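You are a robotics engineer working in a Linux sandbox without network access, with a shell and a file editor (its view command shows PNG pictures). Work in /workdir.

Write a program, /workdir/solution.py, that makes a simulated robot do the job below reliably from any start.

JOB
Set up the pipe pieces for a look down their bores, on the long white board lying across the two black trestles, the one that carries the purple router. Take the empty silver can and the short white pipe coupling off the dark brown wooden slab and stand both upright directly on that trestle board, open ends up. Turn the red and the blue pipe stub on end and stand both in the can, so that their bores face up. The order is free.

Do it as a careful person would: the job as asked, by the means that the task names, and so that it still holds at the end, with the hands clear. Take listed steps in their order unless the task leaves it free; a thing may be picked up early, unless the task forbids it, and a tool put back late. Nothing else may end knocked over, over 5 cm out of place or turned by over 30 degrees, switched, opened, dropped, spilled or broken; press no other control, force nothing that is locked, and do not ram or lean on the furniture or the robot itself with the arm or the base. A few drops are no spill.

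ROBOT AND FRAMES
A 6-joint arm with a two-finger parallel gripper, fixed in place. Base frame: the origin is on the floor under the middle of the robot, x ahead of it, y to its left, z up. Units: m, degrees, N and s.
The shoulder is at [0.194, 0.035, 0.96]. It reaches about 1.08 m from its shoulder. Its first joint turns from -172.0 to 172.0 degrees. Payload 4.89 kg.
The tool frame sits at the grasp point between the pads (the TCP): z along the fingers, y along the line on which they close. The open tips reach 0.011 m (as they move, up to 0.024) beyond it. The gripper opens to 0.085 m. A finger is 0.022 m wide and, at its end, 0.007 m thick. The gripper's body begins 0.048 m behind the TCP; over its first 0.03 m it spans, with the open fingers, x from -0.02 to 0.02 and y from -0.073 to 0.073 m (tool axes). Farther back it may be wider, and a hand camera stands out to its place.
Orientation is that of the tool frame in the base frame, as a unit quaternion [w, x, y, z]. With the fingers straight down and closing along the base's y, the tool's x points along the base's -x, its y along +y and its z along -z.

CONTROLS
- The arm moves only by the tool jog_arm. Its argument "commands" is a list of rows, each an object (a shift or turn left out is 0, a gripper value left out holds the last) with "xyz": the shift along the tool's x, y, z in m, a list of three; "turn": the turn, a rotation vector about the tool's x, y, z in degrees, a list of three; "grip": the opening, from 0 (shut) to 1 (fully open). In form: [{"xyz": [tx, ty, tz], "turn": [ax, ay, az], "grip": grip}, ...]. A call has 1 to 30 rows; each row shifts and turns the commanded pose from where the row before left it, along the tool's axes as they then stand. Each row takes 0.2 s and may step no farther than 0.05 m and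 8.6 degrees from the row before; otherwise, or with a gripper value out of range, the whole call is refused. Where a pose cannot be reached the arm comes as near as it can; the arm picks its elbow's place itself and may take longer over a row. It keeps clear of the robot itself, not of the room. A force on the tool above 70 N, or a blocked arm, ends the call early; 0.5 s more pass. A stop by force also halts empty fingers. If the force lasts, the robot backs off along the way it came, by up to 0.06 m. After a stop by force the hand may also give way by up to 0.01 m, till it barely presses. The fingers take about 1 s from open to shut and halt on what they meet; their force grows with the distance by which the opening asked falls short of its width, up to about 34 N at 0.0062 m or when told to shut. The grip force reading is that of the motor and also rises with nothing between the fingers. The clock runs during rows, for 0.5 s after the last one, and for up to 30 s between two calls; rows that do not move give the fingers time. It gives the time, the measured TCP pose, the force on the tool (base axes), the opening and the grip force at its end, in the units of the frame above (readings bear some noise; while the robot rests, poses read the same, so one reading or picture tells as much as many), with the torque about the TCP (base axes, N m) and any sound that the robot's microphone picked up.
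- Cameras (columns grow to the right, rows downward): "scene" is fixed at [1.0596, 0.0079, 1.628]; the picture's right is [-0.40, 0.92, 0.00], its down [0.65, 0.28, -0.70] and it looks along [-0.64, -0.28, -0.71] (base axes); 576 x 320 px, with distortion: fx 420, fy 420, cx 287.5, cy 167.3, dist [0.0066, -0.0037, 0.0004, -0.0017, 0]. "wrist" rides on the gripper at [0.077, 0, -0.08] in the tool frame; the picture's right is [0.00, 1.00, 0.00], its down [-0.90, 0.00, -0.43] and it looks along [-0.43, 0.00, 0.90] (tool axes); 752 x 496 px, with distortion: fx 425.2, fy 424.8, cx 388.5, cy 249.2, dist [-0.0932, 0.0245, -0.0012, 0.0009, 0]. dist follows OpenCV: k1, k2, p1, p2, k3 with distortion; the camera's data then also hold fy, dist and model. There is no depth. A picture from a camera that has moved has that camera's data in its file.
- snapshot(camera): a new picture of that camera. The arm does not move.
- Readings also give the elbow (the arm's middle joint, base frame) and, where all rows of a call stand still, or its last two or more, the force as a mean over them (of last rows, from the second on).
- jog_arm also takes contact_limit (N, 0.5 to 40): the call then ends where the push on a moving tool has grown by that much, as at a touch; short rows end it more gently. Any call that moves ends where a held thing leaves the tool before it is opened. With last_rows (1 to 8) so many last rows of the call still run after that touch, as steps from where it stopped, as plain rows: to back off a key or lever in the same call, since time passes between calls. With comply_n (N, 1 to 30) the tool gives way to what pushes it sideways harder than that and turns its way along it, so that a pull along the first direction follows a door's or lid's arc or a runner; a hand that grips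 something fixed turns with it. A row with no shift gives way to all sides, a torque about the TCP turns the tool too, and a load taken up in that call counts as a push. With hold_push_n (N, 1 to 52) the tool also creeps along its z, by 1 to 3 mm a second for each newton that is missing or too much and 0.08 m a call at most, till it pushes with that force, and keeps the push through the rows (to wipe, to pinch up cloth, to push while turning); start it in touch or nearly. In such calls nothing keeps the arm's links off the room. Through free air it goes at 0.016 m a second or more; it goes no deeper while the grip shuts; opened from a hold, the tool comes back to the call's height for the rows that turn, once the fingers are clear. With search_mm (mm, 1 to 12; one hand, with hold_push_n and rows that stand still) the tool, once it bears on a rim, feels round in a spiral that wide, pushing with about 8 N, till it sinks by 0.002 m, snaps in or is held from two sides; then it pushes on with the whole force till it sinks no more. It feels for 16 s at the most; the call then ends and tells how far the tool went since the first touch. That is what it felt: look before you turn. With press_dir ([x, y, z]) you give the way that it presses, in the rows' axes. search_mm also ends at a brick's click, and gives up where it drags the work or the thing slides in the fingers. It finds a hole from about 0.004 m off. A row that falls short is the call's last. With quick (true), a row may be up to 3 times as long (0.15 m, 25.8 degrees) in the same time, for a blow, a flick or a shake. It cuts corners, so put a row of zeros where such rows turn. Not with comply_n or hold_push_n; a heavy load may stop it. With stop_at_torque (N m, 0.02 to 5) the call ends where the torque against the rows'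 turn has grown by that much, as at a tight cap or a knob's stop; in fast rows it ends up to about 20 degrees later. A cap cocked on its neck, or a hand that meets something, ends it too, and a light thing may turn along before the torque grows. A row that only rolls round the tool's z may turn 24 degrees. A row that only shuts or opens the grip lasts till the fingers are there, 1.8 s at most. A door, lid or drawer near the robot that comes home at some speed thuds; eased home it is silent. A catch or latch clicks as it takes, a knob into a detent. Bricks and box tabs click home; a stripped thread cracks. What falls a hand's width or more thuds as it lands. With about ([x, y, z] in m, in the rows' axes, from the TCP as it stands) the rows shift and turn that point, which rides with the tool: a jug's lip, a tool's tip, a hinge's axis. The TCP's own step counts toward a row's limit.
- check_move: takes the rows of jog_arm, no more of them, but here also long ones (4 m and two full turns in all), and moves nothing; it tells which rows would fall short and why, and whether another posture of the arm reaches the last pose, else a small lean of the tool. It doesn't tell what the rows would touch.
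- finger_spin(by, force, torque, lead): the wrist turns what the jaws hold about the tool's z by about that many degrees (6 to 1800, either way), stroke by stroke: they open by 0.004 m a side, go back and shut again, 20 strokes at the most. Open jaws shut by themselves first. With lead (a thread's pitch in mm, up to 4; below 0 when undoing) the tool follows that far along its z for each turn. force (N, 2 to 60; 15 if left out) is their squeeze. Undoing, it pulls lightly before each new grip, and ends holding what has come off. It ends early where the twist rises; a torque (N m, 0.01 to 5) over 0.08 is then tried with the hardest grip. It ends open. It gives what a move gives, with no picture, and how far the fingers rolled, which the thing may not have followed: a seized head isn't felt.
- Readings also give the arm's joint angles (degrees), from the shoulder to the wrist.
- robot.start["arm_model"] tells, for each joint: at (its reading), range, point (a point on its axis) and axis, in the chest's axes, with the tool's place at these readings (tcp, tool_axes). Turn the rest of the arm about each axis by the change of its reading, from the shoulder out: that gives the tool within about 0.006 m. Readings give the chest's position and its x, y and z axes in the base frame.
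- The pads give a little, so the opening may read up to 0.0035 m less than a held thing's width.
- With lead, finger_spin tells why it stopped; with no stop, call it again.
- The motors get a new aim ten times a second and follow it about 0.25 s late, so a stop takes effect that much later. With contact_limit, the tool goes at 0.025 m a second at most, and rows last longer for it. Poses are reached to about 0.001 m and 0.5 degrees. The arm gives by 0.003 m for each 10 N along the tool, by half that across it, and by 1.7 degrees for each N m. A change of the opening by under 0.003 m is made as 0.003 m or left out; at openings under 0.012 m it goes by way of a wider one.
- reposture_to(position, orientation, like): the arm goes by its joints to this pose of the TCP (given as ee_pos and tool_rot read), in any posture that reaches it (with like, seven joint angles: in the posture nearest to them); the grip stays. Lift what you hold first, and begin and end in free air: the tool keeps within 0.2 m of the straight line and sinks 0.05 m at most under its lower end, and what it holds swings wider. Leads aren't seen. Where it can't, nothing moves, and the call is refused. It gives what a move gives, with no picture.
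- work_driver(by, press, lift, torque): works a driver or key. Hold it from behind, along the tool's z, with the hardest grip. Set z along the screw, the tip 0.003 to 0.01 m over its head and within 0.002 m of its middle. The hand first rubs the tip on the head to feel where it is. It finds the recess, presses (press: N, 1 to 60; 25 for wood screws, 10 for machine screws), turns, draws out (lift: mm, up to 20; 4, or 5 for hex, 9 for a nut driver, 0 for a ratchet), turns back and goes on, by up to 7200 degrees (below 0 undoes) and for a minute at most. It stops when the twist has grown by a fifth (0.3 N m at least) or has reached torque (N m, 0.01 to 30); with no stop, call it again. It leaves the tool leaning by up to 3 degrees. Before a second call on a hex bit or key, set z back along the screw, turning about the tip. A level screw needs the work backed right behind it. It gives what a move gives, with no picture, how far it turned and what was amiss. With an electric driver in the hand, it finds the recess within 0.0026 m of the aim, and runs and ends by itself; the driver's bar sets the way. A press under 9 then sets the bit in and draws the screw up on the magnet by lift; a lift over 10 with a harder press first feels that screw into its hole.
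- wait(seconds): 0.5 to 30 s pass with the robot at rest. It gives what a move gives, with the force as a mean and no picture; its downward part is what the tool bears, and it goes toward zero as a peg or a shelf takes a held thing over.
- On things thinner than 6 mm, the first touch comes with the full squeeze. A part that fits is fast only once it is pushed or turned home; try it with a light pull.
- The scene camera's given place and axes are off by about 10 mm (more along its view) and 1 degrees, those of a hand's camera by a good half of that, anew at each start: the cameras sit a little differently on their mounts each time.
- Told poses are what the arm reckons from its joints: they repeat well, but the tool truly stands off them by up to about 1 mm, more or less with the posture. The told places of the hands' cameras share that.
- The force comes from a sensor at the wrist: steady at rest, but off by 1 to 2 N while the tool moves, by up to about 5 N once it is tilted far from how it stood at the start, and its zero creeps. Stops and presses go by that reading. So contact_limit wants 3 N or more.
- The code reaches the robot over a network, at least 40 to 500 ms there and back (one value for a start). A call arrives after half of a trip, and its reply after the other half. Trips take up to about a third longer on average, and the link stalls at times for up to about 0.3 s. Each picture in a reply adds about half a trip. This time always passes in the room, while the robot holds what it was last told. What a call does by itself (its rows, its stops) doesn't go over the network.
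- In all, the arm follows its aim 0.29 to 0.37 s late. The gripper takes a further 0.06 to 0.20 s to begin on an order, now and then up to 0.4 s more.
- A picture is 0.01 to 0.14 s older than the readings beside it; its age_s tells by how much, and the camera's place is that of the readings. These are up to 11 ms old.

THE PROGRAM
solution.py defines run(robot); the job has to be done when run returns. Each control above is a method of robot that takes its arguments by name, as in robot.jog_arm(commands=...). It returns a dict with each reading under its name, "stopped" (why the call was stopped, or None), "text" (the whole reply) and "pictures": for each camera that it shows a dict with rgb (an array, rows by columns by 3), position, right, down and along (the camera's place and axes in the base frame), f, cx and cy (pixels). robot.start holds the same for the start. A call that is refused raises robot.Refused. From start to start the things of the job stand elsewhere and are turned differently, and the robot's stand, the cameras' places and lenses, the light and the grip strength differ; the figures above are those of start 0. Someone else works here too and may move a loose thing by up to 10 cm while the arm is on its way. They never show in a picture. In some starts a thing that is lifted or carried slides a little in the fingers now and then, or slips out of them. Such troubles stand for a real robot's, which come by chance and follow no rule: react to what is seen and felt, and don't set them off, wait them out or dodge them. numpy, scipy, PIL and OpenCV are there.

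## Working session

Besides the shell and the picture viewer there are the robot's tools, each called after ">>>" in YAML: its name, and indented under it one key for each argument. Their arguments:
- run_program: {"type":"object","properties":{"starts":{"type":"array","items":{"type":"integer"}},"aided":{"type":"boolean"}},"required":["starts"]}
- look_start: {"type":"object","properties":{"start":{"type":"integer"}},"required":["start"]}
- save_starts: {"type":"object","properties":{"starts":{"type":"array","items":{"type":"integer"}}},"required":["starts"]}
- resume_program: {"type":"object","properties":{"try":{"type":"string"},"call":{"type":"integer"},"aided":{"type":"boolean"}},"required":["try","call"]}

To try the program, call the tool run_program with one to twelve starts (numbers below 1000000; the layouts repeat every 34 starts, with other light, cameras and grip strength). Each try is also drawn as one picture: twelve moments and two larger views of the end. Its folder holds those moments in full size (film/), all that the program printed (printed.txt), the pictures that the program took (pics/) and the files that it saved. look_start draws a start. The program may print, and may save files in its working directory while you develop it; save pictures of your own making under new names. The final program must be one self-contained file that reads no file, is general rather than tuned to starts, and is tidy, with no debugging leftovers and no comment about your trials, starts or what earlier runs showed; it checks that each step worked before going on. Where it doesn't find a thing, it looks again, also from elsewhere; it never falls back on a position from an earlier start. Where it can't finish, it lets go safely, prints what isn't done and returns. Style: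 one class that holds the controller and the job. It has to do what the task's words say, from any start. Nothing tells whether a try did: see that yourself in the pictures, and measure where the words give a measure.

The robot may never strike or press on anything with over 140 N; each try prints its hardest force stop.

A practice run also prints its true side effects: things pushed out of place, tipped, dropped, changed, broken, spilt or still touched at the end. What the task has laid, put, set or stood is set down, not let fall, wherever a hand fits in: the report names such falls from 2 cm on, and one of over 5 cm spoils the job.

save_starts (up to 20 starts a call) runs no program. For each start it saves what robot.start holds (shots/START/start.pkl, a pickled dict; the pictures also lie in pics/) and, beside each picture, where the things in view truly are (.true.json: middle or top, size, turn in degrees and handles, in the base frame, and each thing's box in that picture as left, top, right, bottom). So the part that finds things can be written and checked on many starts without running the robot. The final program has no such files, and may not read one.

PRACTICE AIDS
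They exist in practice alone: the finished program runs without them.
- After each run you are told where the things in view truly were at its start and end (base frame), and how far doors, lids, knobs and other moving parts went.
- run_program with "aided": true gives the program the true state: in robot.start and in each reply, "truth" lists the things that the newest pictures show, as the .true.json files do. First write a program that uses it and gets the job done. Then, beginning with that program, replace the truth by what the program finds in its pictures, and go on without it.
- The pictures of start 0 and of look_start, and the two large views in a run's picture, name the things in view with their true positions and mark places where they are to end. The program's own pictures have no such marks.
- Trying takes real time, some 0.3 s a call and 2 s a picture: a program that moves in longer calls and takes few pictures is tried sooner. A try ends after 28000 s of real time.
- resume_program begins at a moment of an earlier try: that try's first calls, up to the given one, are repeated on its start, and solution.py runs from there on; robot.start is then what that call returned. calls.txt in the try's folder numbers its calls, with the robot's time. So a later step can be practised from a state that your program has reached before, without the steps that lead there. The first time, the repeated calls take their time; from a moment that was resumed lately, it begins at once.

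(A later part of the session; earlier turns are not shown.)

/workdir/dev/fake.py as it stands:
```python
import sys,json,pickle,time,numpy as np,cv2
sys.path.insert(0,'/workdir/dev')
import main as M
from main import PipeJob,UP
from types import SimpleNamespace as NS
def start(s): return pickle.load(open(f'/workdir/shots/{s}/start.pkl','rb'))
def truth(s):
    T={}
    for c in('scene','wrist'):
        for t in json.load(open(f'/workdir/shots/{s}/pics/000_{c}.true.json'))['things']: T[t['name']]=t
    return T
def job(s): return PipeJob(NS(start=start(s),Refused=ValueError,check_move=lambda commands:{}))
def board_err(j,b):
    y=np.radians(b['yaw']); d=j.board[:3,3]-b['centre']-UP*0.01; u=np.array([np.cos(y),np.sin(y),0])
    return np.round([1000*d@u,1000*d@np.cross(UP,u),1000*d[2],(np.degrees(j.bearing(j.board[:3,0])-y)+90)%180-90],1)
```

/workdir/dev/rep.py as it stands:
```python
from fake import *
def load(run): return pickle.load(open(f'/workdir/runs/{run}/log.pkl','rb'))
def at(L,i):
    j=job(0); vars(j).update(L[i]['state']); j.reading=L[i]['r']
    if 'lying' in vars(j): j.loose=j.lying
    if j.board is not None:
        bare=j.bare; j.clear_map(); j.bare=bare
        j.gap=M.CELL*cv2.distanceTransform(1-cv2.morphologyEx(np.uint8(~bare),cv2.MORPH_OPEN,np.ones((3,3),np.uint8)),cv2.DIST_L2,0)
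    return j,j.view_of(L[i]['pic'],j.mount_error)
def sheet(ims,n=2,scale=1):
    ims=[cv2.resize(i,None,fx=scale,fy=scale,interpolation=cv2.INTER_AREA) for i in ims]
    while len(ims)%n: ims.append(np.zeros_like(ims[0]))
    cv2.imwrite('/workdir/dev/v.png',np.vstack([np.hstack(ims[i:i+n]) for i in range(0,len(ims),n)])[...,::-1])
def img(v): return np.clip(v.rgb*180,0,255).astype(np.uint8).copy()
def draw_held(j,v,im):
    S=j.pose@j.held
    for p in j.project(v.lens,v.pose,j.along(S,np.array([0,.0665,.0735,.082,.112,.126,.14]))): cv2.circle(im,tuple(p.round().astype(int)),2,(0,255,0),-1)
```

>>> run_program:
  starts: [608,624,625,626,627,628,629,630,631,633,634,635]
  aided: true

```text
start 608: the program ran to its end; ended at 372 s after 202 calls; force stops 0; side effects: none; picture: runs/017_start608/film.png
truly, at the start (base frame, m): stir stick can middle [0.713, -0.189, 0.899], turned 20.0 degrees; primed board middle [0.63, -0.08, 0.799], turned -83.0 degrees; drain coupling middle [0.744, -0.322, 0.861], turned 96.0 degrees; red pipe stub middle [0.7, -0.485, 0.818], turned -178.0 degrees; blue pipe stub middle [0.643, -0.556, 0.818], turned -177.0 degrees; battery pack middle [0.59, 0.3, 1.021], turned -170.0 degrees; trim router middle [0.586, 0.299, 0.903], turned -170.0 degrees
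truly, at the end (base frame, m): stir stick can middle [0.624, -0.058, 0.869], turned 22.0 degrees; primed board middle [0.63, -0.08, 0.799], turned -83.0 degrees; drain coupling middle [0.59, -0.344, 0.831], turned 96.0 degrees; red pipe stub middle [0.64, -0.06, 0.883], turned 159.0 degrees; blue pipe stub middle [0.611, -0.058, 0.883], turned 165.0 degrees; battery pack middle [0.59, 0.3, 1.021], turned -170.0 degrees; walnut worktop sample middle [0.71, -0.25, 0.824], turned -83.0 degrees
truly, parts that move: trim router switch turns from 0 (shut) to 50 (open) degrees: -0 at the start, -0 to -0 on the way, -0 at the end
red: the held thing left the tool
Done: can and coupling stand on the board, and both stubs stand in the can.

start 624: the program ran to its end; ended at 269 s after 170 calls; force stops 0; side effects: none; picture: runs/017_start624/film.png
truly, at the start (base frame, m): stir stick can middle [0.295, -0.538, 0.899], turned 121.0 degrees; primed board middle [0.283, -0.665, 0.799], turned 52.0 degrees; drain coupling middle [0.381, -0.469, 0.861], turned -45.0 degrees; red pipe stub middle [0.519, -0.454, 0.818], turned -137.0 degrees; blue pipe stub middle [0.615, -0.071, 0.818], turned -138.0 degrees; walnut worktop sample middle [0.347, -0.488, 0.824], turned 52.0 degrees
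truly, at the end (base frame, m): stir stick can middle [0.252, -0.697, 0.869], turned 125.0 degrees; primed board middle [0.283, -0.665, 0.799], turned 52.0 degrees; drain coupling middle [0.458, -0.34, 0.831], turned -40.0 degrees; red pipe stub middle [0.257, -0.714, 0.883], turned -92.0 degrees; blue pipe stub middle [0.244, -0.68, 0.883], turned -91.0 degrees; battery pack middle [0.043, -0.962, 1.021], turned -35.0 degrees; walnut worktop sample middle [0.347, -0.488, 0.824], turned 52.0 degrees; trim router middle [0.046, -0.964, 0.903], turned -35.0 degrees
truly, parts that move: trim router switch turns from 0 (shut) to 50 (open) degrees: -0 at the start, -0 to -0 on the way, -0 at the end
red: the held thing left the tool
Done: can and coupling stand on the board, and both stubs stand in the can.

start 625: the program ran to its end; ended at 248 s after 164 calls; force stops 0; side effects: none; picture: runs/017_start625/film.png
truly, at the start (base frame, m): stir stick can middle [0.703, 0.355, 0.899], turned 180.0 degrees; primed board middle [0.63, 0.47, 0.799], turned -83.0 degrees; drain coupling middle [0.74, 0.242, 0.861], turned -53.0 degrees; red pipe stub middle [0.59, 0.11, 0.818], turned -140.0 degrees; blue pipe stub middle [0.811, -0.148, 0.818], turned -124.0 degrees
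truly, at the end (base frame, m): stir stick can middle [0.628, 0.494, 0.869], turned 173.0 degrees; primed board middle [0.63, 0.47, 0.799], turned -83.0 degrees; drain coupling middle [0.748, 0.086, 0.831], turned -52.0 degrees; red pipe stub middle [0.642, 0.506, 0.883], turned -136.0 degrees; blue pipe stub middle [0.614, 0.482, 0.883], turned -67.0 degrees; walnut worktop sample middle [0.71, 0.3, 0.824], turned -83.0 degrees; battery pack middle [0.59, 0.85, 1.021], turned -170.0 degrees
can: it is no longer where it was
can: it is no longer where it was
red: the held thing left the tool
Done: can and coupling stand on the board, and both stubs stand in the can.

start 626: the program ran to its end; ended at 699 s after 478 calls; force stops 0; side effects: none; picture: runs/017_start626/film.png
truly, at the start (base frame, m): stir stick can middle [0.699, -0.205, 0.899], turned -103.0 degrees; primed board middle [0.63, -0.08, 0.799], turned -83.0 degrees; drain coupling middle [0.698, -0.326, 0.861], turned -67.0 degrees; red pipe stub middle [0.593, -0.682, 0.818], turned 53.0 degrees; blue pipe stub middle [0.791, -0.52, 0.818], turned -116.0 degrees
truly, at the end (base frame, m): stir stick can middle [0.624, -0.058, 0.869], turned -101.0 degrees; primed board middle [0.63, -0.08, 0.799], turned -83.0 degrees; drain coupling middle [0.588, -0.334, 0.831], turned -68.0 degrees; red pipe stub middle [0.571, -0.051, 0.879], turned -141.0 degrees; blue pipe stub middle [0.628, -0.041, 0.883], turned -20.0 degrees; battery pack middle [0.59, 0.3, 1.021], turned -170.0 degrees; walnut worktop sample middle [0.71, -0.25, 0.824], turned -83.0 degrees
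truly, parts that move: trim router switch turns from 0 (shut) to 50 (open) degrees: -0 at the start, -0 to -0 on the way, -0 at the end
red: the held thing left the tool
red: it is not found
red: it is not found
red: it is not found
red: it is not found
red: it is not found
red: it is not found
red: it is not found
red: it is not found
red: it is not found
red: it is not found
red: it is not found
red: it is not found
Not done: the red stub does not stand in the can.

start 627: the program ran to its end; ended at 271 s after 144 calls; force stops 0; side effects: none; picture: runs/017_start627/film.png
truly, at the start (base frame, m): stir stick can middle [0.678, -0.123, 0.899], turned -170.0 degrees; primed board middle [0.58, 0.02, 0.799], turned -83.0 degrees; drain coupling middle [0.654, -0.225, 0.861], turned 11.0 degrees; red pipe stub middle [0.576, -0.409, 0.818], turned 95.0 degrees; blue pipe stub middle [0.75, -0.51, 0.818], turned 45.0 degrees
truly, at the end (base frame, m): stir stick can middle [0.577, 0.039, 0.869], turned -161.0 degrees; primed board middle [0.58, 0.02, 0.799], turned -83.0 degrees; drain coupling middle [0.695, -0.333, 0.831], turned 11.0 degrees; red pipe stub middle [0.576, 0.051, 0.881], turned -100.0 degrees; blue pipe stub middle [0.59, 0.022, 0.883], turned -35.0 degrees; walnut worktop sample middle [0.66, -0.15, 0.824], turned -83.0 degrees; battery pack middle [0.54, 0.4, 1.021], turned -170.0 degrees
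truly, parts that move: trim router switch turns from 0 (shut) to 50 (open) degrees: -0 at the start, -0 to -0 on the way, -0 at the end
red: the held thing left the tool
Done: can and coupling stand on the board, and both stubs stand in the can.

start 628: the program ran to its end; ended at 252 s after 144 calls; force stops 0; side effects: none; picture: runs/017_start628/film.png
truly, at the start (base frame, m): stir stick can middle [0.703, -0.195, 0.899], turned 180.0 degrees; primed board middle [0.63, -0.08, 0.799], turned -83.0 degrees; drain coupling middle [0.717, -0.31, 0.861], turned 180.0 degrees; red pipe stub middle [0.595, -0.43, 0.818], turned 145.0 degrees; blue pipe stub middle [0.648, -0.564, 0.818], turned -31.0 degrees; battery pack middle [0.59, 0.3, 1.021], turned -170.0 degrees; trim router middle [0.586, 0.299, 0.903], turned -170.0 degrees; trim router switch middle [0.582, 0.344, 0.919], turned to -0.0 degrees (shut 0.0, open 50.0)
truly, at the end (base frame, m): stir stick can middle [0.623, -0.062, 0.869], turned -177.0 degrees; primed board middle [0.63, -0.08, 0.799], turned -83.0 degrees; drain coupling middle [0.582, -0.28, 0.831], turned 178.0 degrees; red pipe stub middle [0.625, -0.064, 0.883], turned -29.0 degrees; blue pipe stub middle [0.607, -0.076, 0.883], turned -29.0 degrees; walnut worktop sample middle [0.71, -0.25, 0.824], turned -83.0 degrees; battery pack middle [0.59, 0.3, 1.021], turned -170.0 degrees
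truly, parts that move: trim router switch turns from 0 (shut) to 50 (open) degrees: -0 at the start, -0 to -0 on the way, -0 at the end
red: the held thing left the tool
Done: can and coupling stand on the board, and both stubs stand in the can.

start 629: the program ran to its end; ended at 332 s after 168 calls; force stops 0; side effects: pvc coupling tipped; picture: runs/017_start629/film.png
truly, at the start (base frame, m): stir stick can middle [0.753, -0.095, 0.899], turned -180.0 degrees; primed board middle [0.68, 0.02, 0.799], turned -83.0 degrees; drain coupling middle [0.745, -0.181, 0.861], turned -170.0 degrees; red pipe stub middle [0.624, -0.373, 0.818], turned 52.0 degrees; blue pipe stub middle [0.634, -0.521, 0.818], turned 121.0 degrees
truly, at the end (base frame, m): stir stick can middle [0.675, 0.044, 0.869], turned 178.0 degrees; primed board middle [0.68, 0.02, 0.799], turned -83.0 degrees; drain coupling middle [0.657, -0.191, 0.835], turned -151.0 degrees; red pipe stub middle [0.694, 0.045, 0.883], turned -94.0 degrees; blue pipe stub middle [0.674, -0.223, 0.819], turned 119.0 degrees; walnut worktop sample middle [0.76, -0.15, 0.824], turned -83.0 degrees
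truly, parts that move: trim router switch turns from 0 (shut) to 50 (open) degrees: -0 at the start, -0 to -0 on the way, -0 at the end
blue: the held thing left the tool
blue: a finger met something on the way down
blue: a finger met something on the way down
blue: a finger met something on the way down
Stopped: stopped in row 3: the held thing left the tool; the commanded pose is now the measured one
Not done: the blue stub does not stand in the can.

start 630: the program ran to its end; ended at 341 s after 185 calls; force stops 0; side effects: none; picture: runs/017_start630/film.png
truly, at the start (base frame, m): stir stick can middle [0.753, -0.095, 0.899], turned -180.0 degrees; primed board middle [0.68, 0.02, 0.799], turned -83.0 degrees; drain coupling middle [0.737, -0.207, 0.861], turned -159.0 degrees; red pipe stub middle [0.655, -0.351, 0.818], turned -159.0 degrees; blue pipe stub middle [0.7, -0.497, 0.818], turned 162.0 degrees; battery pack middle [0.64, 0.4, 1.021], turned -170.0 degrees
truly, at the end (base frame, m): stir stick can middle [0.686, 0.034, 0.869], turned 171.0 degrees; primed board middle [0.68, 0.02, 0.799], turned -83.0 degrees; drain coupling middle [0.63, -0.222, 0.831], turned -160.0 degrees; red pipe stub middle [0.704, 0.036, 0.883], turned -71.0 degrees; blue pipe stub middle [0.672, 0.032, 0.883], turned -64.0 degrees; walnut worktop sample middle [0.76, -0.15, 0.824], turned -83.0 degrees; battery pack middle [0.64, 0.4, 1.021], turned -170.0 degrees
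truly, parts that move: trim router switch turns from 0 (shut) to 50 (open) degrees: -0 at the start, -0 to -0 on the way, -0 at the end
blue: the held thing left the tool
Done: can and coupling stand on the board, and both stubs stand in the can.

start 631: the program ran to its end; ended at 301 s after 185 calls; force stops 0; side effects: none; picture: runs/017_start631/film.png
truly, at the start (base frame, m): stir stick can middle [0.712, -0.136, 0.899], turned 158.0 degrees; primed board middle [0.63, -0.03, 0.799], turned -83.0 degrees; drain coupling middle [0.749, -0.267, 0.861], turned 16.0 degrees; red pipe stub middle [0.586, -0.284, 0.818], turned 78.0 degrees; blue pipe stub middle [0.801, -0.485, 0.818], turned 91.0 degrees; battery pack middle [0.59, 0.35, 1.021], turned -170.0 degrees
truly, at the end (base frame, m): stir stick can middle [0.629, -0.015, 0.869], turned 159.0 degrees; primed board middle [0.63, -0.03, 0.799], turned -83.0 degrees; drain coupling middle [0.686, -0.401, 0.831], turned 16.0 degrees; red pipe stub middle [0.648, -0.015, 0.883], turned -79.0 degrees; blue pipe stub middle [0.611, -0.014, 0.883], turned -79.0 degrees; walnut worktop sample middle [0.71, -0.2, 0.824], turned -83.0 degrees; battery pack middle [0.59, 0.35, 1.021], turned -170.0 degrees
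truly, parts that move: trim router switch turns from 0 (shut) to 50 (open) degrees: -0 at the start, -0 to -0 on the way, -0 at the end
blue: the held thing left the tool
Done: can and coupling stand on the board, and both stubs stand in the can.

start 633: the program ran to its end; ended at 301 s after 175 calls; force stops 0; side effects: none; picture: runs/017_start633/film.png
truly, at the start (base frame, m): stir stick can middle [0.69, -0.078, 0.899], turned -177.0 degrees; primed board middle [0.63, 0.02, 0.799], turned -83.0 degrees; drain coupling middle [0.704, -0.206, 0.861], turned -6.0 degrees; red pipe stub middle [0.592, -0.337, 0.818], turned 135.0 degrees; blue pipe stub middle [0.79, -0.377, 0.818], turned -70.0 degrees
truly, at the end (base frame, m): stir stick can middle [0.625, 0.044, 0.869], turned -178.0 degrees; primed board middle [0.63, 0.02, 0.799], turned -83.0 degrees; drain coupling middle [0.582, -0.173, 0.831], turned -5.0 degrees; red pipe stub middle [0.642, 0.044, 0.883], turned -87.0 degrees; blue pipe stub middle [0.541, 0.039, 0.879], turned -130.0 degrees; walnut worktop sample middle [0.71, -0.15, 0.824], turned -83.0 degrees; battery pack middle [0.59, 0.4, 1.021], turned -170.0 degrees; trim router middle [0.586, 0.399, 0.903], turned -170.0 degrees
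truly, parts that move: trim router switch turns from 0 (shut) to 50 (open) degrees: -0 at the start, -0 to -0 on the way, -0 at the end
blue: the held thing left the tool
blue: the hand cannot get at it
blue: the hand cannot get at it
blue: the hand cannot get at it
blue: the hand cannot get at it
blue: the hand cannot get at it
blue: the hand cannot get at it
blue: the hand cannot get at it
blue: the hand cannot get at it
blue: the hand cannot get at it
blue: the hand cannot get at it
blue: the hand cannot get at it
Not done: the blue stub does not stand in the can.

start 634: the program ran to its end; ended at 783 s after 451 calls; force stops 0; side effects: none; picture: runs/017_start634/film.png
truly, at the start (base frame, m): stir stick can middle [0.747, -0.123, 0.899], turned 61.0 degrees; primed board middle [0.68, 0.02, 0.799], turned -83.0 degrees; drain coupling middle [0.761, -0.226, 0.861], turned 84.0 degrees; red pipe stub middle [0.787, -0.382, 0.818], turned 100.0 degrees; blue pipe stub middle [0.648, -0.495, 0.818], turned 81.0 degrees; walnut worktop sample middle [0.76, -0.15, 0.824], turned -83.0 degrees
truly, at the end (base frame, m): stir stick can middle [0.677, 0.045, 0.869], turned 61.0 degrees; primed board middle [0.68, 0.02, 0.799], turned -83.0 degrees; drain coupling middle [0.637, -0.202, 0.831], turned 84.0 degrees; red pipe stub middle [0.696, 0.048, 0.883], turned -160.0 degrees; blue pipe stub middle [0.629, 0.042, 0.879], turned -146.0 degrees
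truly, parts that move: trim router switch turns from 0 (shut) to 50 (open) degrees: -0 at the start, -0 to -0 on the way, -0 at the end
blue: the held thing left the tool
blue: it is not found
blue: it is not found
blue: it is not found
blue: it is not found
blue: it is not found
blue: it is not found
blue: it is not found
blue: it is not found
blue: it is not found
blue: it is not found
blue: it is not found
blue: it is not found
Not done: the blue stub does not stand in the can.

start 635: the program ran to its end; ended at 555 s after 400 calls; force stops 0; side effects: pex stub on the floor; picture: runs/017_start635/film.png
truly, at the start (base frame, m): stir stick can middle [0.667, -0.09, 0.899], turned 60.0 degrees; primed board middle [0.58, 0.02, 0.799], turned -83.0 degrees; drain coupling middle [0.644, -0.22, 0.861], turned -137.0 degrees; red pipe stub middle [0.63, -0.389, 0.818], turned -122.0 degrees; blue pipe stub middle [0.659, -0.521, 0.818], turned -2.0 degrees; battery pack middle [0.54, 0.4, 1.021], turned -170.0 degrees
truly, at the end (base frame, m): stir stick can middle [0.577, 0.043, 0.869], turned 63.0 degrees; primed board middle [0.58, 0.02, 0.799], turned -83.0 degrees; drain coupling middle [0.544, -0.263, 0.831], turned -136.0 degrees; red pipe stub middle [0.571, 0.038, 0.88], turned 12.0 degrees; copper elbow middle [0.648, -0.598, 0.818], turned -180.0 degrees
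truly, parts that move: trim router switch turns from 0 (shut) to 50 (open) degrees: -0 at the start, -0 to -0 on the way, -0 at the end
blue: the held thing left the tool
blue: it is not found
blue: it is not found
blue: it is not found
blue: it is not found
blue: it is not found
blue: it is not found
blue: it is not found
blue: it is not found
blue: it is not found
blue: it is not found
blue: it is not found
blue: it is not found
blue: it is not found
Not done: the blue stub does not stand in the can.
```

```bash
cd /workdir/dev; export OMP_NUM_THREADS=1 OPENBLAS_NUM_THREADS=1; sed -n '5,22p' ../runs/017_start625/trace.txt | grep -v let_go| cut -c1-170; echo; grep -A60 INJECTED ../runs/017_start629/trace.txt | grep -v 'in_place\|move_stub\|let_go ()' | cut -c1-170;  python - <<'EOF'
from rep import *
L=load('017_start625'); ims=[img(at(L,i)[1]) for i in (4,5,7)]
L=load('017_start629'); k=[i for i in range(len(L)) if L[i]['state']['holding']=='blue'][-1]
ims+=[img(at(L,i)[1]) for i in (k+1,len(L)-2,len(L)-1)]
sheet(ims,3,0.75)
EOF
```

```text
19.1 map_board () True [0.6302, 0.468, 0.8058] mount [-0.001, 0.004, 0.0027] router [0.5726, 0.8267, 0.9308]
27.6 note_things (view)  #4 can[0.7038, 0.3532, 0.9561] coupling[0.7389, 0.2398, 0.8835]
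27.6 in_place (can,0.0000) False 
27.6 >> move_tube (can)
31.2 note_things (view)  #5 coupling[0.7396, 0.2411, 0.8835]
31.2 !! move_tube RuntimeError('it is no longer where it was') [0.7037, 0.3533, 0.9951] 0.0851 [-0.4, 0.2, 0.4]
37.0 note_things (view)  #6 can[0.7032, 0.3537, 0.9571] coupling[0.7386, 0.2403, 0.8845]
37.0 in_place (can,0.7000) False 
37.0 >> move_tube (can)
41.2 note_things (view)  #7 coupling[0.7398, 0.2409, 0.8827]
41.2 !! move_tube RuntimeError('it is no longer where it was') [0.7024, 0.3537, 0.9959] 0.0851 [0.1, 0.4, -0.1]
47.0 note_things (view)  #8 can[0.7033, 0.3536, 0.9569] coupling[0.7386, 0.2407, 0.8839] red[0.5889, 0.1083, 0.8148]
47.0 in_place (can,-0.7000) False 
47.0 >> move_tube (can)

260.6 INJECTED blue travel 0.6 [0.6221, -0.1781, 1.0218]
260.6 !! stand_in_can RuntimeError('the held thing left the tool') [0.6221, -0.1781, 1.0218] 0.0 [0.5, 0.0, -0.4]
264.6 release (0.0240) None w 0.024 at [0.6221, -0.1781, 1.0218]
271.0 note_things (view)  #22 can[0.6743, 0.044, 0.9275]
275.6 note_things (view)  #23 
280.2 note_things (view)  #24 blue[0.6747, -0.2239, 0.8158]
286.7 reach_over_stub (blue) ((0.1190,90,1),0.0380) 
286.7 note_things (view)  #25 
291.4 feel_down ([0.6512, -0.1809, 0.8323]) 0.0426 
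298.2 note_things (view)  #26 blue[0.674, -0.2234, 0.8158]
303.9 reach_over_stub (blue) ((0.1190,90,1),0.0380) 
303.9 note_things (view)  #27 
308.7 feel_down ([0.6502, -0.1806, 0.8323]) 0.0409 
316.9 note_things (view)  #28 blue[0.6738, -0.2232, 0.8158]
323.5 reach_over_stub (blue) ((0.1190,90,1),0.0380) 
323.5 note_things (view)  #29 
328.2 feel_down ([0.6502, -0.1803, 0.8323]) 0.0419 
331.7 !! let_go RuntimeError('stopped in row 3: the held thing left the tool; the commanded pose is now the measured one') [0.6508, -0.1809, 0.9158] 0.0381 [0.7, -0.1, -0
```

View /workdir/dev/v.png

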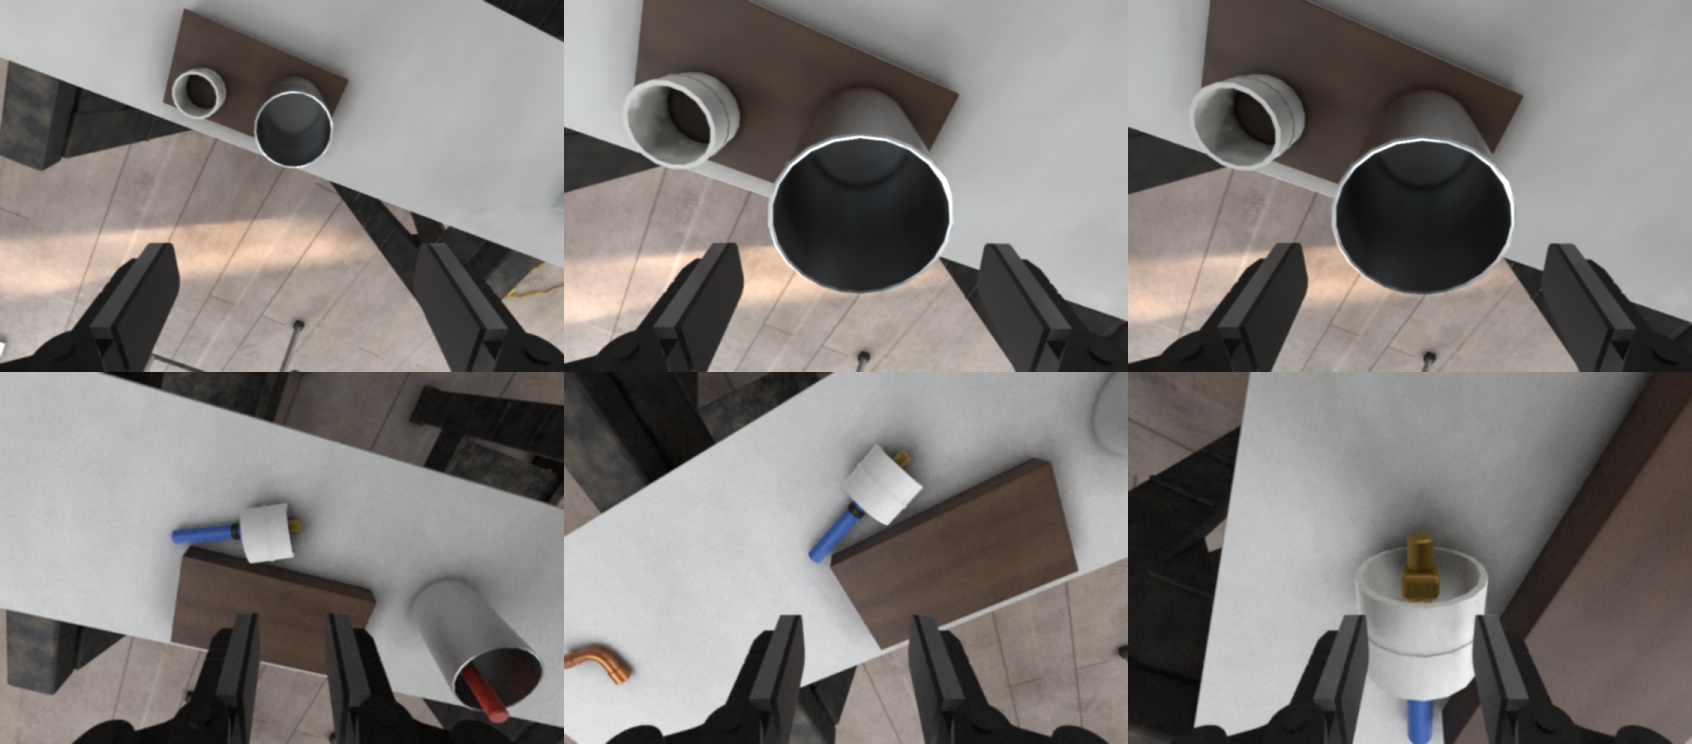

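```bash
cd /workdir; ls; ls dev; wc -l dev/main.py; sed -n 1,420p dev/main.py
```

```text
dev
pics
runs
shots
solution.py
start0
__pycache__
aided1.py
all.txt
b0.txt
b1.txt
ba.py
base.py
col.py
data.py
events.py
fake.py
head.py
inject.py
inject2.py
inject3.py
joint.py
joint2.py
kin.py
main.py
main_v1.py
main_v2.py
mont.py
mounts.pkl
mounts2.pkl
p0.txt
p1.txt
prof.py
rep.py
sheet.py
sheet0.png
sheet12.png
sheet18.png
sheet24.png
sheet30.png
sheet6.png
t_board.py
t_cal.py
t_dbg.py
t_h2.py
t_h3.py
t_held.py
t_mem.py
t_mem2.py
t_neg.py
t_obs.py
t_plan.py
t_s.py
t_top.py
t_up.py
trace.py
truths.py
v.png
v1.png
v2.png
vis.py
1433 dev/main.py
"""Stands the can and the coupling on the trestle board, and both pipe stubs in the can."""
from itertools import islice, product
from types import SimpleNamespace

import cv2
import numpy as np
from scipy.ndimage import gaussian_filter1d, map_coordinates
from scipy.optimize import least_squares
from scipy.spatial.transform import Rotation

UP = np.array([0.0, 0.0, 1.0])

# Measures of the things, in m. A stub is measured from the open end of its plastic pipe.
BOARD_LENGTH, BOARD_WIDTH = 1.55, 0.30
SLAB_HEIGHT = 0.03
ROUTER_RADIUS, ROUTER_HEIGHT, ROUTER_WAIST = 0.085, 0.25, 0.125
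TUBES = {
    "can": SimpleNamespace(radius=0.040, bore=0.0376, height=0.120, grip_depth=0.021),
    "coupling": SimpleNamespace(radius=0.028, bore=0.0245, height=0.045, grip_depth=0.012),
}
CAN_FLOOR = 0.004
STUBS = ("red", "blue")
STUB_LENGTH, STUB_RADIUS, NUT_REACH = 0.140, 0.009, 0.012
PIPE_END, RING_START, RING_END, NUT_START, NUT_END = 0.082, 0.0665, 0.0735, 0.112, 0.126
PIPE_RADIUS, BRASS_RADIUS = 0.0079, 0.0057

# Hue, its allowed spread (degrees) and the least saturation, with the board taken as white.
COLOURS = {"red": (3, 11, 0.36), "blue": (220, 20, 0.33), "brass": (42, 11, 0.38),
           "purple": (292, 22, 0.18)}

# The hand. PAD_EDGES are straight pieces of an open pad's outline, in the tool frame.
FULL_OPENING = 0.085
PAD_EDGES = (((0.011, 0.0472, 0.008), (0.011, 0.0438, 0.008), 6),
             ((0.0055, 0.0425, 0.0113), (-0.005, 0.0425, 0.0113), 8),
             ((-0.0108, 0.0425, 0.003), (-0.0108, 0.0425, -0.012), 12),
             ((0.011, 0.0491, 0.0015), (0.011, 0.0491, 0.006), 5))

# A grip on a stub: the finger tips' distance from its open end, their slant in degrees, and the
# way that they point along it. END_GRIP is the one in which a stub can be stood in the can.
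END_GRIP = (0.025, 45, 1)
OTHER_GRIPS = tuple(product((0.048, 0.033, 0.119, 0.018), (90, 75, 60, 45), (1, -1)))
STUB_OPENINGS, RELEASE_OPENING = (0.038, 0.028), 0.024

# For a toppled tube: the least share of its outline that shows as sharp edges, and the slants
# with which it can be taken so that the hand still has room once it is upright.
TOPPLED = {"can": SimpleNamespace(outline=0.42, slants=(45, 55, 65, 75)),
           "coupling": SimpleNamespace(outline=0.58, slants=(40, 30))}

SURVEY_HEIGHT, LOOK_HEIGHT = 0.48, 0.32     # of the hand camera over what it looks at
LOOK_TURNS = (0.0, 0.7, -0.7)               # sides to look from, in radians
HOVER = 0.055                               # height over a grasp from which the last look is taken
LIFTS = (0, 0.03, 0.06, 0.1, 0.16, 0.24)    # heights by which a way may pass over its ends
MARGINS = (0.03, 0.014)                     # room that a way keeps: if it can, and at least
CELL = 0.002                                # cell size of the map of the board
ATTEMPTS = 6


class PipeJob:
    """Controller and job. A step that cannot go on raises RuntimeError and is then begun anew."""

    def __init__(self, robot):
        self.robot = robot
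        self.reading = robot.start
        self.read_arm_model(robot.start)
        wrist = robot.start["pictures"]["wrist"]
        self.told_mount = np.linalg.inv(self.pose) @ self.camera_pose(wrist)
        self.mount_error = np.eye(4)
        self.white = np.full(3, 150.0)
        self.board = None       # pose of the middle of the board's top, x along its length
        self.cells = None       # points of the map, and for each whether it is bare board
        self.bare = None
        self.slope = None       # how steeply each cell was last seen
        self.gap = None         # each cell's distance from the nearest low obstacle
        self.router = None
        self.rims = {}          # middle of the upper rim of can and coupling
        self.loose = {}         # frames of loose stubs and toppled tubes: from the open end along z
        self.standing = {}      # tops of the stubs in the can, from the can's axis
        self.feet = {}          # where their feet were set down, from the can's axis
        self.places = {}        # where each thing was last seen or let go
        self.holding = None     # name of the thing in the hand
        self.taken_at = None    # tool pose in which it was taken
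        self.held = None        # frame of the loose thing in the hand, in the tool frame
        self.touches = 0        # how often the hand has gone down for a thing

    # ---------------------------------------------------------------- geometry

    @staticmethod
    def unit(vector):
        return vector / np.linalg.norm(vector, axis=-1, keepdims=True)

    @staticmethod
    def heading(angle):
        return np.stack([np.cos(angle), np.sin(angle), np.zeros_like(angle)], -1)

    @staticmethod
    def bearing(vector):
        return np.arctan2(vector[1], vector[0])

    @staticmethod
    def transform(shift, turn=(0.0, 0.0, 0.0)):
        pose = np.eye(4)
        pose[:3, :3], pose[:3, 3] = Rotation.from_rotvec(turn).as_matrix(), shift
        return pose

    @staticmethod
    def shifted(pose, shift):
        pose = pose.copy()
        pose[:3, 3] += shift
        return pose

    @staticmethod
    def placed(pose, points):
        return points @ pose[:3, :3].T + pose[:3, 3]

    def frame(self, origin, x, z):
        z = self.unit(z)
        x = self.unit(x - (x @ z) * z)
        pose = self.transform(origin)
        pose[:3, :3] = np.column_stack([x, np.cross(z, x), z])
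        return pose

    def slanted(self, origin, ahead, slant, up=UP):
        """Tool pose with the fingers toward ahead, slant degrees down, the camera over them."""
        cos, sin = np.cos(np.radians(slant)), np.sin(np.radians(slant))
        return self.frame(origin, sin * ahead + cos * up, cos * ahead - sin * up)

    @staticmethod
    def segment_distance(points, start, end):
        line = end - start
        share = np.clip((points - start) @ line / (line @ line), 0, 1)
        return np.linalg.norm(points - start - share[..., None] * line, axis=-1)

    @property
    def level(self):
        return self.board[2, 3]

    def on_board(self, points):
        """Points in the board's frame."""
        return self.placed(np.linalg.inv(self.board), points)

    def edge_distance(self, points):
        local = np.abs(self.on_board(points))
        return np.minimum(BOARD_LENGTH / 2 - local[..., 0], BOARD_WIDTH / 2 - local[..., 1])

    @staticmethod
    def along(frame, distance):
        return frame[:3, 3] + np.multiply.outer(distance, frame[:3, 2])

    @staticmethod
    def size_of(name):
        """Length and radius of a thing."""
        return (TUBES[name].height, TUBES[name].radius) if name in TUBES else (STUB_LENGTH, STUB_RADIUS)

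    def distance_from_loose(self, points, name):
        length, radius = self.size_of(name)
        return self.segment_distance(points, *self.along(self.loose[name], (0, length))) - radius

    # ---------------------------------------------------------------- the arm

    @property
    def pose(self):
        w, x, y, z = self.reading["tool_rot"]
        return self.transform(self.reading["ee_pos"], Rotation.from_quat([x, y, z, w]).as_rotvec())

    def read_arm_model(self, start):
        model = start["arm_model"]
        used = [i for i, axis in enumerate(model["axis"]) if np.any(axis)]
        chest = np.array(start["chest axes"])
        self.home = np.radians(model["at"])[used]
        self.home_pose = self.pose
        self.joint_points = np.array(model["point"])[used] @ chest + start["chest position"]
        self.joint_axes = self.unit(np.array(model["axis"])[used] @ chest)
        self.joint_range = np.radians(model["range"])[used] + np.radians([4, -4])
        self.joint_range[2] = np.radians([14, 150])     # neither stretched out nor folded up
        self.joint_range[4] = np.radians([20, 160])     # the wrist's axes stay out of line

    def outward(self, point):
        """Bearing of a point from the arm's first axis."""
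        return self.bearing(point - self.joint_points[0])

    def radius_of(self, points):
        return np.linalg.norm((points - self.joint_points[0])[..., :2], axis=-1)

    def forward(self, joints):
        """Tool pose, and each joint's point and axis."""
        turns = Rotation.from_rotvec(self.joint_axes * (joints - self.home)[:, None]).as_matrix()
        motion, points, axes = np.eye(4), [], []
        for turn, point, axis in zip(turns, self.joint_points, self.joint_axes):
            points.append(self.placed(motion, point))
            axes.append(motion[:3, :3] @ axis)
            motion[:3, 3] += motion[:3, :3] @ (point - turn @ point)
            motion[:3, :3] = motion[:3, :3] @ turn
        return motion @ self.home_pose, np.array(points), np.array(axes)

    def inverse(self, pose, seed=None, strict=True):
        """Joint angles for a tool pose, or None if it is out of reach."""
        joints = self.home.copy() if seed is None else seed.copy()
        if seed is None:
            swing = self.outward(pose[:3, 3]) - self.outward(self.home_pose[:3, 3])
            joints[0] += (swing + np.pi) % (2 * np.pi) - np.pi
            x = self.forward(joints)[0][:3, 0]
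            joints[5] -= np.arctan2(x @ pose[:3, 1], x @ pose[:3, 0])
        for _ in range(30):
            now, points, axes = self.forward(joints)
            turn = Rotation.from_matrix(pose[:3, :3] @ now[:3, :3].T).as_rotvec()
            error = np.r_[pose[:3, 3] - now[:3, 3], 0.3 * turn]
            if np.linalg.norm(error) < 1e-4:
                joints[5] = (joints[5] + np.pi) % (2 * np.pi) - np.pi
                inside = (joints > self.joint_range[:, 0]) & (joints < self.joint_range[:, 1])
                return joints if inside.all() or not strict else None
            slope = np.vstack([np.cross(axes, now[:3, 3] - points).T, 0.3 * axes.T])
            step = np.linalg.solve(slope.T @ slope + 1e-4 * np.eye(6), slope.T @ error)
            joints += step * min(1.0, 0.5 / np.abs(step).max())
            joints[2], joints[4] = max(joints[2], 0.03), np.clip(joints[4], 0.1, 3.0)
        return None

    # ---------------------------------------------------------------- room to move

    @staticmethod
    def tip_reach(opening):
        """How far the finger tips stand beyond the TCP."""
        return np.sqrt(0.06 ** 2 - (opening / 2 - 0.005) ** 2) - 0.036

    def hand_balls(self, opening):
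        """The hand as balls (x, y, z, radius) in the tool frame."""
        pad, tip = opening / 2, self.tip_reach(opening)
        finger = [(x, pad + y, tip - z, 0.002) for x, y, z in
                  product((-0.009, 0, 0.009), (0.002, 0.0055), np.linspace(0.003, 0.035, 7))]
        finger += [(x, pad + 0.009, tip - z, 0.005) for x, z in
                   product((-0.003, 0.003), (0.012, 0.02, 0.028))]
        finger += [(x, pad + 0.013, tip - 0.044, 0.011) for x in (-0.005, 0.005)]
        finger += [(0, pad + 0.015, tip - 0.062, 0.018), (0, 0.033 + pad / 2, -0.065, 0.02)]
        body = [(0, 0, -0.065, 0.022), (0, 0, -0.11, 0.045), (0, 0, -0.15, 0.045),
                (0, 0, -0.195, 0.048), (0.083, 0, -0.093, 0.028), (0.055, 0, -0.115, 0.015),
                (-0.042, 0, -0.11, 0.03)]
        return np.vstack([finger, np.array(finger) * [1, -1, 1, 1], body])

    def body_balls(self, pose, joints, opening):
        """Hand, held thing, wrist and forearm as balls in the base frame."""
        balls = self.hand_balls(opening)
        if self.held is not None:
            length, radius = self.size_of(self.holding)
            spine = self.along(self.held, np.linspace(radius / 2, length - radius / 2, 12))
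            balls = np.vstack([balls, np.c_[spine, np.full(len(spine), radius)]])
        points = self.forward(joints)[1]
        arm = np.vstack([points[4], np.linspace(points[3], points[2], 6)])
        return (np.vstack([self.placed(pose, balls[:, :3]), arm]),
                np.r_[balls[:, 3], 0.07, 0.07, np.full(5, 0.06)])

    def tall_things(self):
        """Upright cylinders by name: a point on the axis, the radius, the top's height."""
        things = {name: (rim, TUBES[name].radius, rim[2]) for name, rim in self.rims.items()}
        if self.standing and "can" in things:
            rim, radius, top = things["can"]
            things["can"] = (rim, radius + 0.004, top + 0.025)
        if self.router is not None:
            things["router"] = (self.router, ROUTER_RADIUS, self.level + ROUTER_HEIGHT)
        return things

    def room_from_tall(self, points, skip):
        room = np.full(points.shape[:-1], np.inf)
        for name, (centre, radius, top) in self.tall_things().items():
            if name != skip:
                beside = np.linalg.norm((points - centre)[..., :2], axis=-1) - radius
                room = np.minimum(room, np.hypot(np.maximum(beside, 0),
                                                 np.maximum(points[..., 2] - top, 0)))
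        return room

    def room(self, points, skip=None):
        """Each point's distance from the nearest thing on the board, but for the one skipped."""
        local = self.on_board(points)
        cell = (local[..., :2] + [BOARD_LENGTH / 2, BOARD_WIDTH / 2]) / CELL
        gap = map_coordinates(self.gap, [cell[..., 1], cell[..., 0]], order=1, mode="nearest")
        gap = np.hypot(gap, np.maximum(-self.edge_distance(points), 0))
        room = np.hypot(gap, np.maximum(local[..., 2] - SLAB_HEIGHT, 0))
        room = np.minimum(room, self.room_from_tall(points, skip))
        for name in set(self.loose) - {skip}:
            room = np.minimum(room, self.distance_from_loose(points, name))
        return room

    def clearance(self, pose, opening, skip=None):
        """Least distance of the robot from the things at a pose; -1 if that is out of reach."""
        joints = self.inverse(pose)
        if joints is None:
            return -1.0
        points, radii = self.body_balls(pose, joints, opening)
        return (self.room(points, skip) - radii).min()

    # ---------------------------------------------------------------- moving

    def rows_through(self, poses):
        rows = []
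        for start, end in zip([self.pose] + poses, poses):
            step = np.linalg.inv(start) @ end
            turn = Rotation.from_matrix(step[:3, :3]).as_rotvec(degrees=True)
            rows.append({"xyz": step[:3, 3].tolist(), "turn": turn.tolist()})
        return rows

    def follow(self, poses, touch=None):
        """Goes through the poses. Tells whether a touch of that many N ended the move."""
        limit = {"contact_limit": touch} if touch else {}
        for first in range(0, len(poses), 30):
            part = poses[first:first + 30]
            self.reading = self.robot.jog_arm(commands=self.rows_through(part), **limit)
            stopped = self.reading["stopped"]
            if stopped and touch and "as much as was asked" in stopped:
                return True
            if stopped:
                raise RuntimeError(stopped)
            if np.linalg.norm(self.pose[:3, 3] - part[-1][:3, 3]) > 0.008:
                raise RuntimeError("the arm fell short of its aim")
        return False

    def glide(self, goal, step=0.02, touch=None):
        """Goes straight to a near pose, in rows of that length."""
        start = self.pose
        way = goal[:3, 3] - start[:3, 3]
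        turn = Rotation.from_matrix(goal[:3, :3] @ start[:3, :3].T).as_rotvec()
        count = int(max(np.linalg.norm(way) / step, np.linalg.norm(turn) / 0.06)) + 1
        poses = []
        for share in np.arange(1, count + 1) / count:
            pose = self.shifted(start, share * way)
            pose[:3, :3] = Rotation.from_rotvec(share * turn).as_matrix() @ start[:3, :3]
            poses.append(pose)
        return self.follow(poses, touch)

    def rise(self, height, step=0.02):
        """Goes up by that height, or by as much of it as is in reach."""
        for share in (1.0, 0.7, 0.4):
            goal = self.shifted(self.pose, share * height * UP)
            if self.inverse(goal) is not None:
                break
        self.glide(goal, step)

    def feel_down(self, goal, beyond=0.008):
        """Goes down till the tool touches, slowly near the goal. Gives its height over the goal."""
        touched = False
        if self.pose[2, 3] - goal[2, 3] > 0.007:
            touched = self.glide(self.shifted(goal, 0.005 * UP), 0.005, touch=4)
        if not touched:
            self.glide(self.shifted(goal, -beyond * UP), 0.001, touch=3)
        return self.pose[2, 3] - goal[2, 3]

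    def set_opening(self, opening):
        self.reading = self.robot.jog_arm(commands=[{"grip": opening / FULL_OPENING}])

    def leg(self, start, end, step):
        """Poses and joint angles between two such pairs: on a line if in reach, else by joints."""
        way, change = end[0][:3, 3] - start[0][:3, 3], end[1] - start[1]
        wrist_turn = np.abs(change[[0, 4, 5]]).sum() + abs(change[1] + change[2] - change[3])
        count = int(max(np.linalg.norm(way) / step, wrist_turn / 0.125,
                        np.abs(change).max() / 0.1)) + 1
        line, arc = [], []
        for share in np.arange(1, count + 1) / count:
            joints = start[1] + share * change
            pose = self.forward(joints)[0]
            arc.append((pose, joints))
            pose = self.shifted(pose, start[0][:3, 3] + share * way - pose[:3, 3])
            line.append((pose, self.inverse(pose, joints)))
        if all(joints is not None for _, joints in line):
            return line
        corners = np.array([start[0][:3, 3]] + [pose[:3, 3] for pose, _ in arc])
        longest = np.linalg.norm(np.diff(corners, axis=0), axis=1).max()
        shares = np.linspace(0, 1, int(count * max(1.0, longest / step)) + 2)[1:]
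        return [(self.forward(start[1] + s * change)[0], start[1] + s * change) for s in shares]

    def route(self, goal, descent=0.0):
        """A way to the goal that keeps clear of the things and ends with that descent, or None."""
        def free(pose, joints):
            points, radii = self.body_balls(pose, joints, self.reading["width"])
            return (np.minimum(self.room(points), points[:, 2] - self.level) - radii).min()

        def raised(pair, height):
            pose = self.shifted(pair[0], height * UP)
            return pose, self.inverse(pose) if height else pair[1]

        start = (self.pose, self.inverse(self.pose, strict=False))
        end = (goal, self.inverse(goal))
        if start[1] is None or end[1] is None:
            return None
        ends = [(pose[:3, 3], free(pose, joints) - 0.003) for pose, joints in (start, end)]

        def is_clear(pose, joints, margin):
            near_ends = [room + 0.2 * np.linalg.norm(pose[:3, 3] - point) for point, room in ends]
            return free(pose, joints) >= min(margin, *near_ends)

        def clear_ways():
            step = 0.04 if self.held is None else 0.025
            lifts = sorted(product(LIFTS, LIFTS), key=lambda lift: (lift[1] < descent, sum(lift)))
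            for margin, (first, last) in product(MARGINS, lifts):
                stops = [start] + [raised(start, first)] * (first > 0)
                stops += [raised(end, last)] * (last > 0) + [end]
                if all(joints is not None for _, joints in stops):
                    way = [pair for a, b in zip(stops, stops[1:]) for pair in self.leg(a, b, step)]
                    if all(is_clear(*pair, margin) for pair in way):
                        yield [pose for pose, _ in way]

        for poses in islice(clear_ways(), 4):
            coarse = poses[::-(len(poses) // 30 + 1)][::-1]
            if "would fall short" not in self.robot.check_move(commands=self.rows_through(coarse)):
                return poses
        return None

    def travel(self, goal, descent=0.0):
        way = self.route(goal, descent)
        if way is None:
            raise RuntimeError("there is no clear way for the arm")
        self.follow(way)

    # ---------------------------------------------------------------- pictures

    def camera_pose(self, picture):
        return self.frame(picture["position"], np.array(picture["right"]), np.array(picture["along"]))

    def view_of(self, picture, mount_error=np.eye(4)):
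        """A picture without its distortion, in parts of the board's white, with its camera."""
        lens = np.array([[picture["f"], 0, picture["cx"]],
                         [0, picture.get("fy", picture["f"]), picture["cy"]], [0, 0, 1]])
        rgb = cv2.undistort(picture["rgb"], lens, np.array(picture.get("dist", np.zeros(5))))
        rgb = cv2.GaussianBlur((rgb / self.white).astype(np.float32), (0, 0), 0.8)
```

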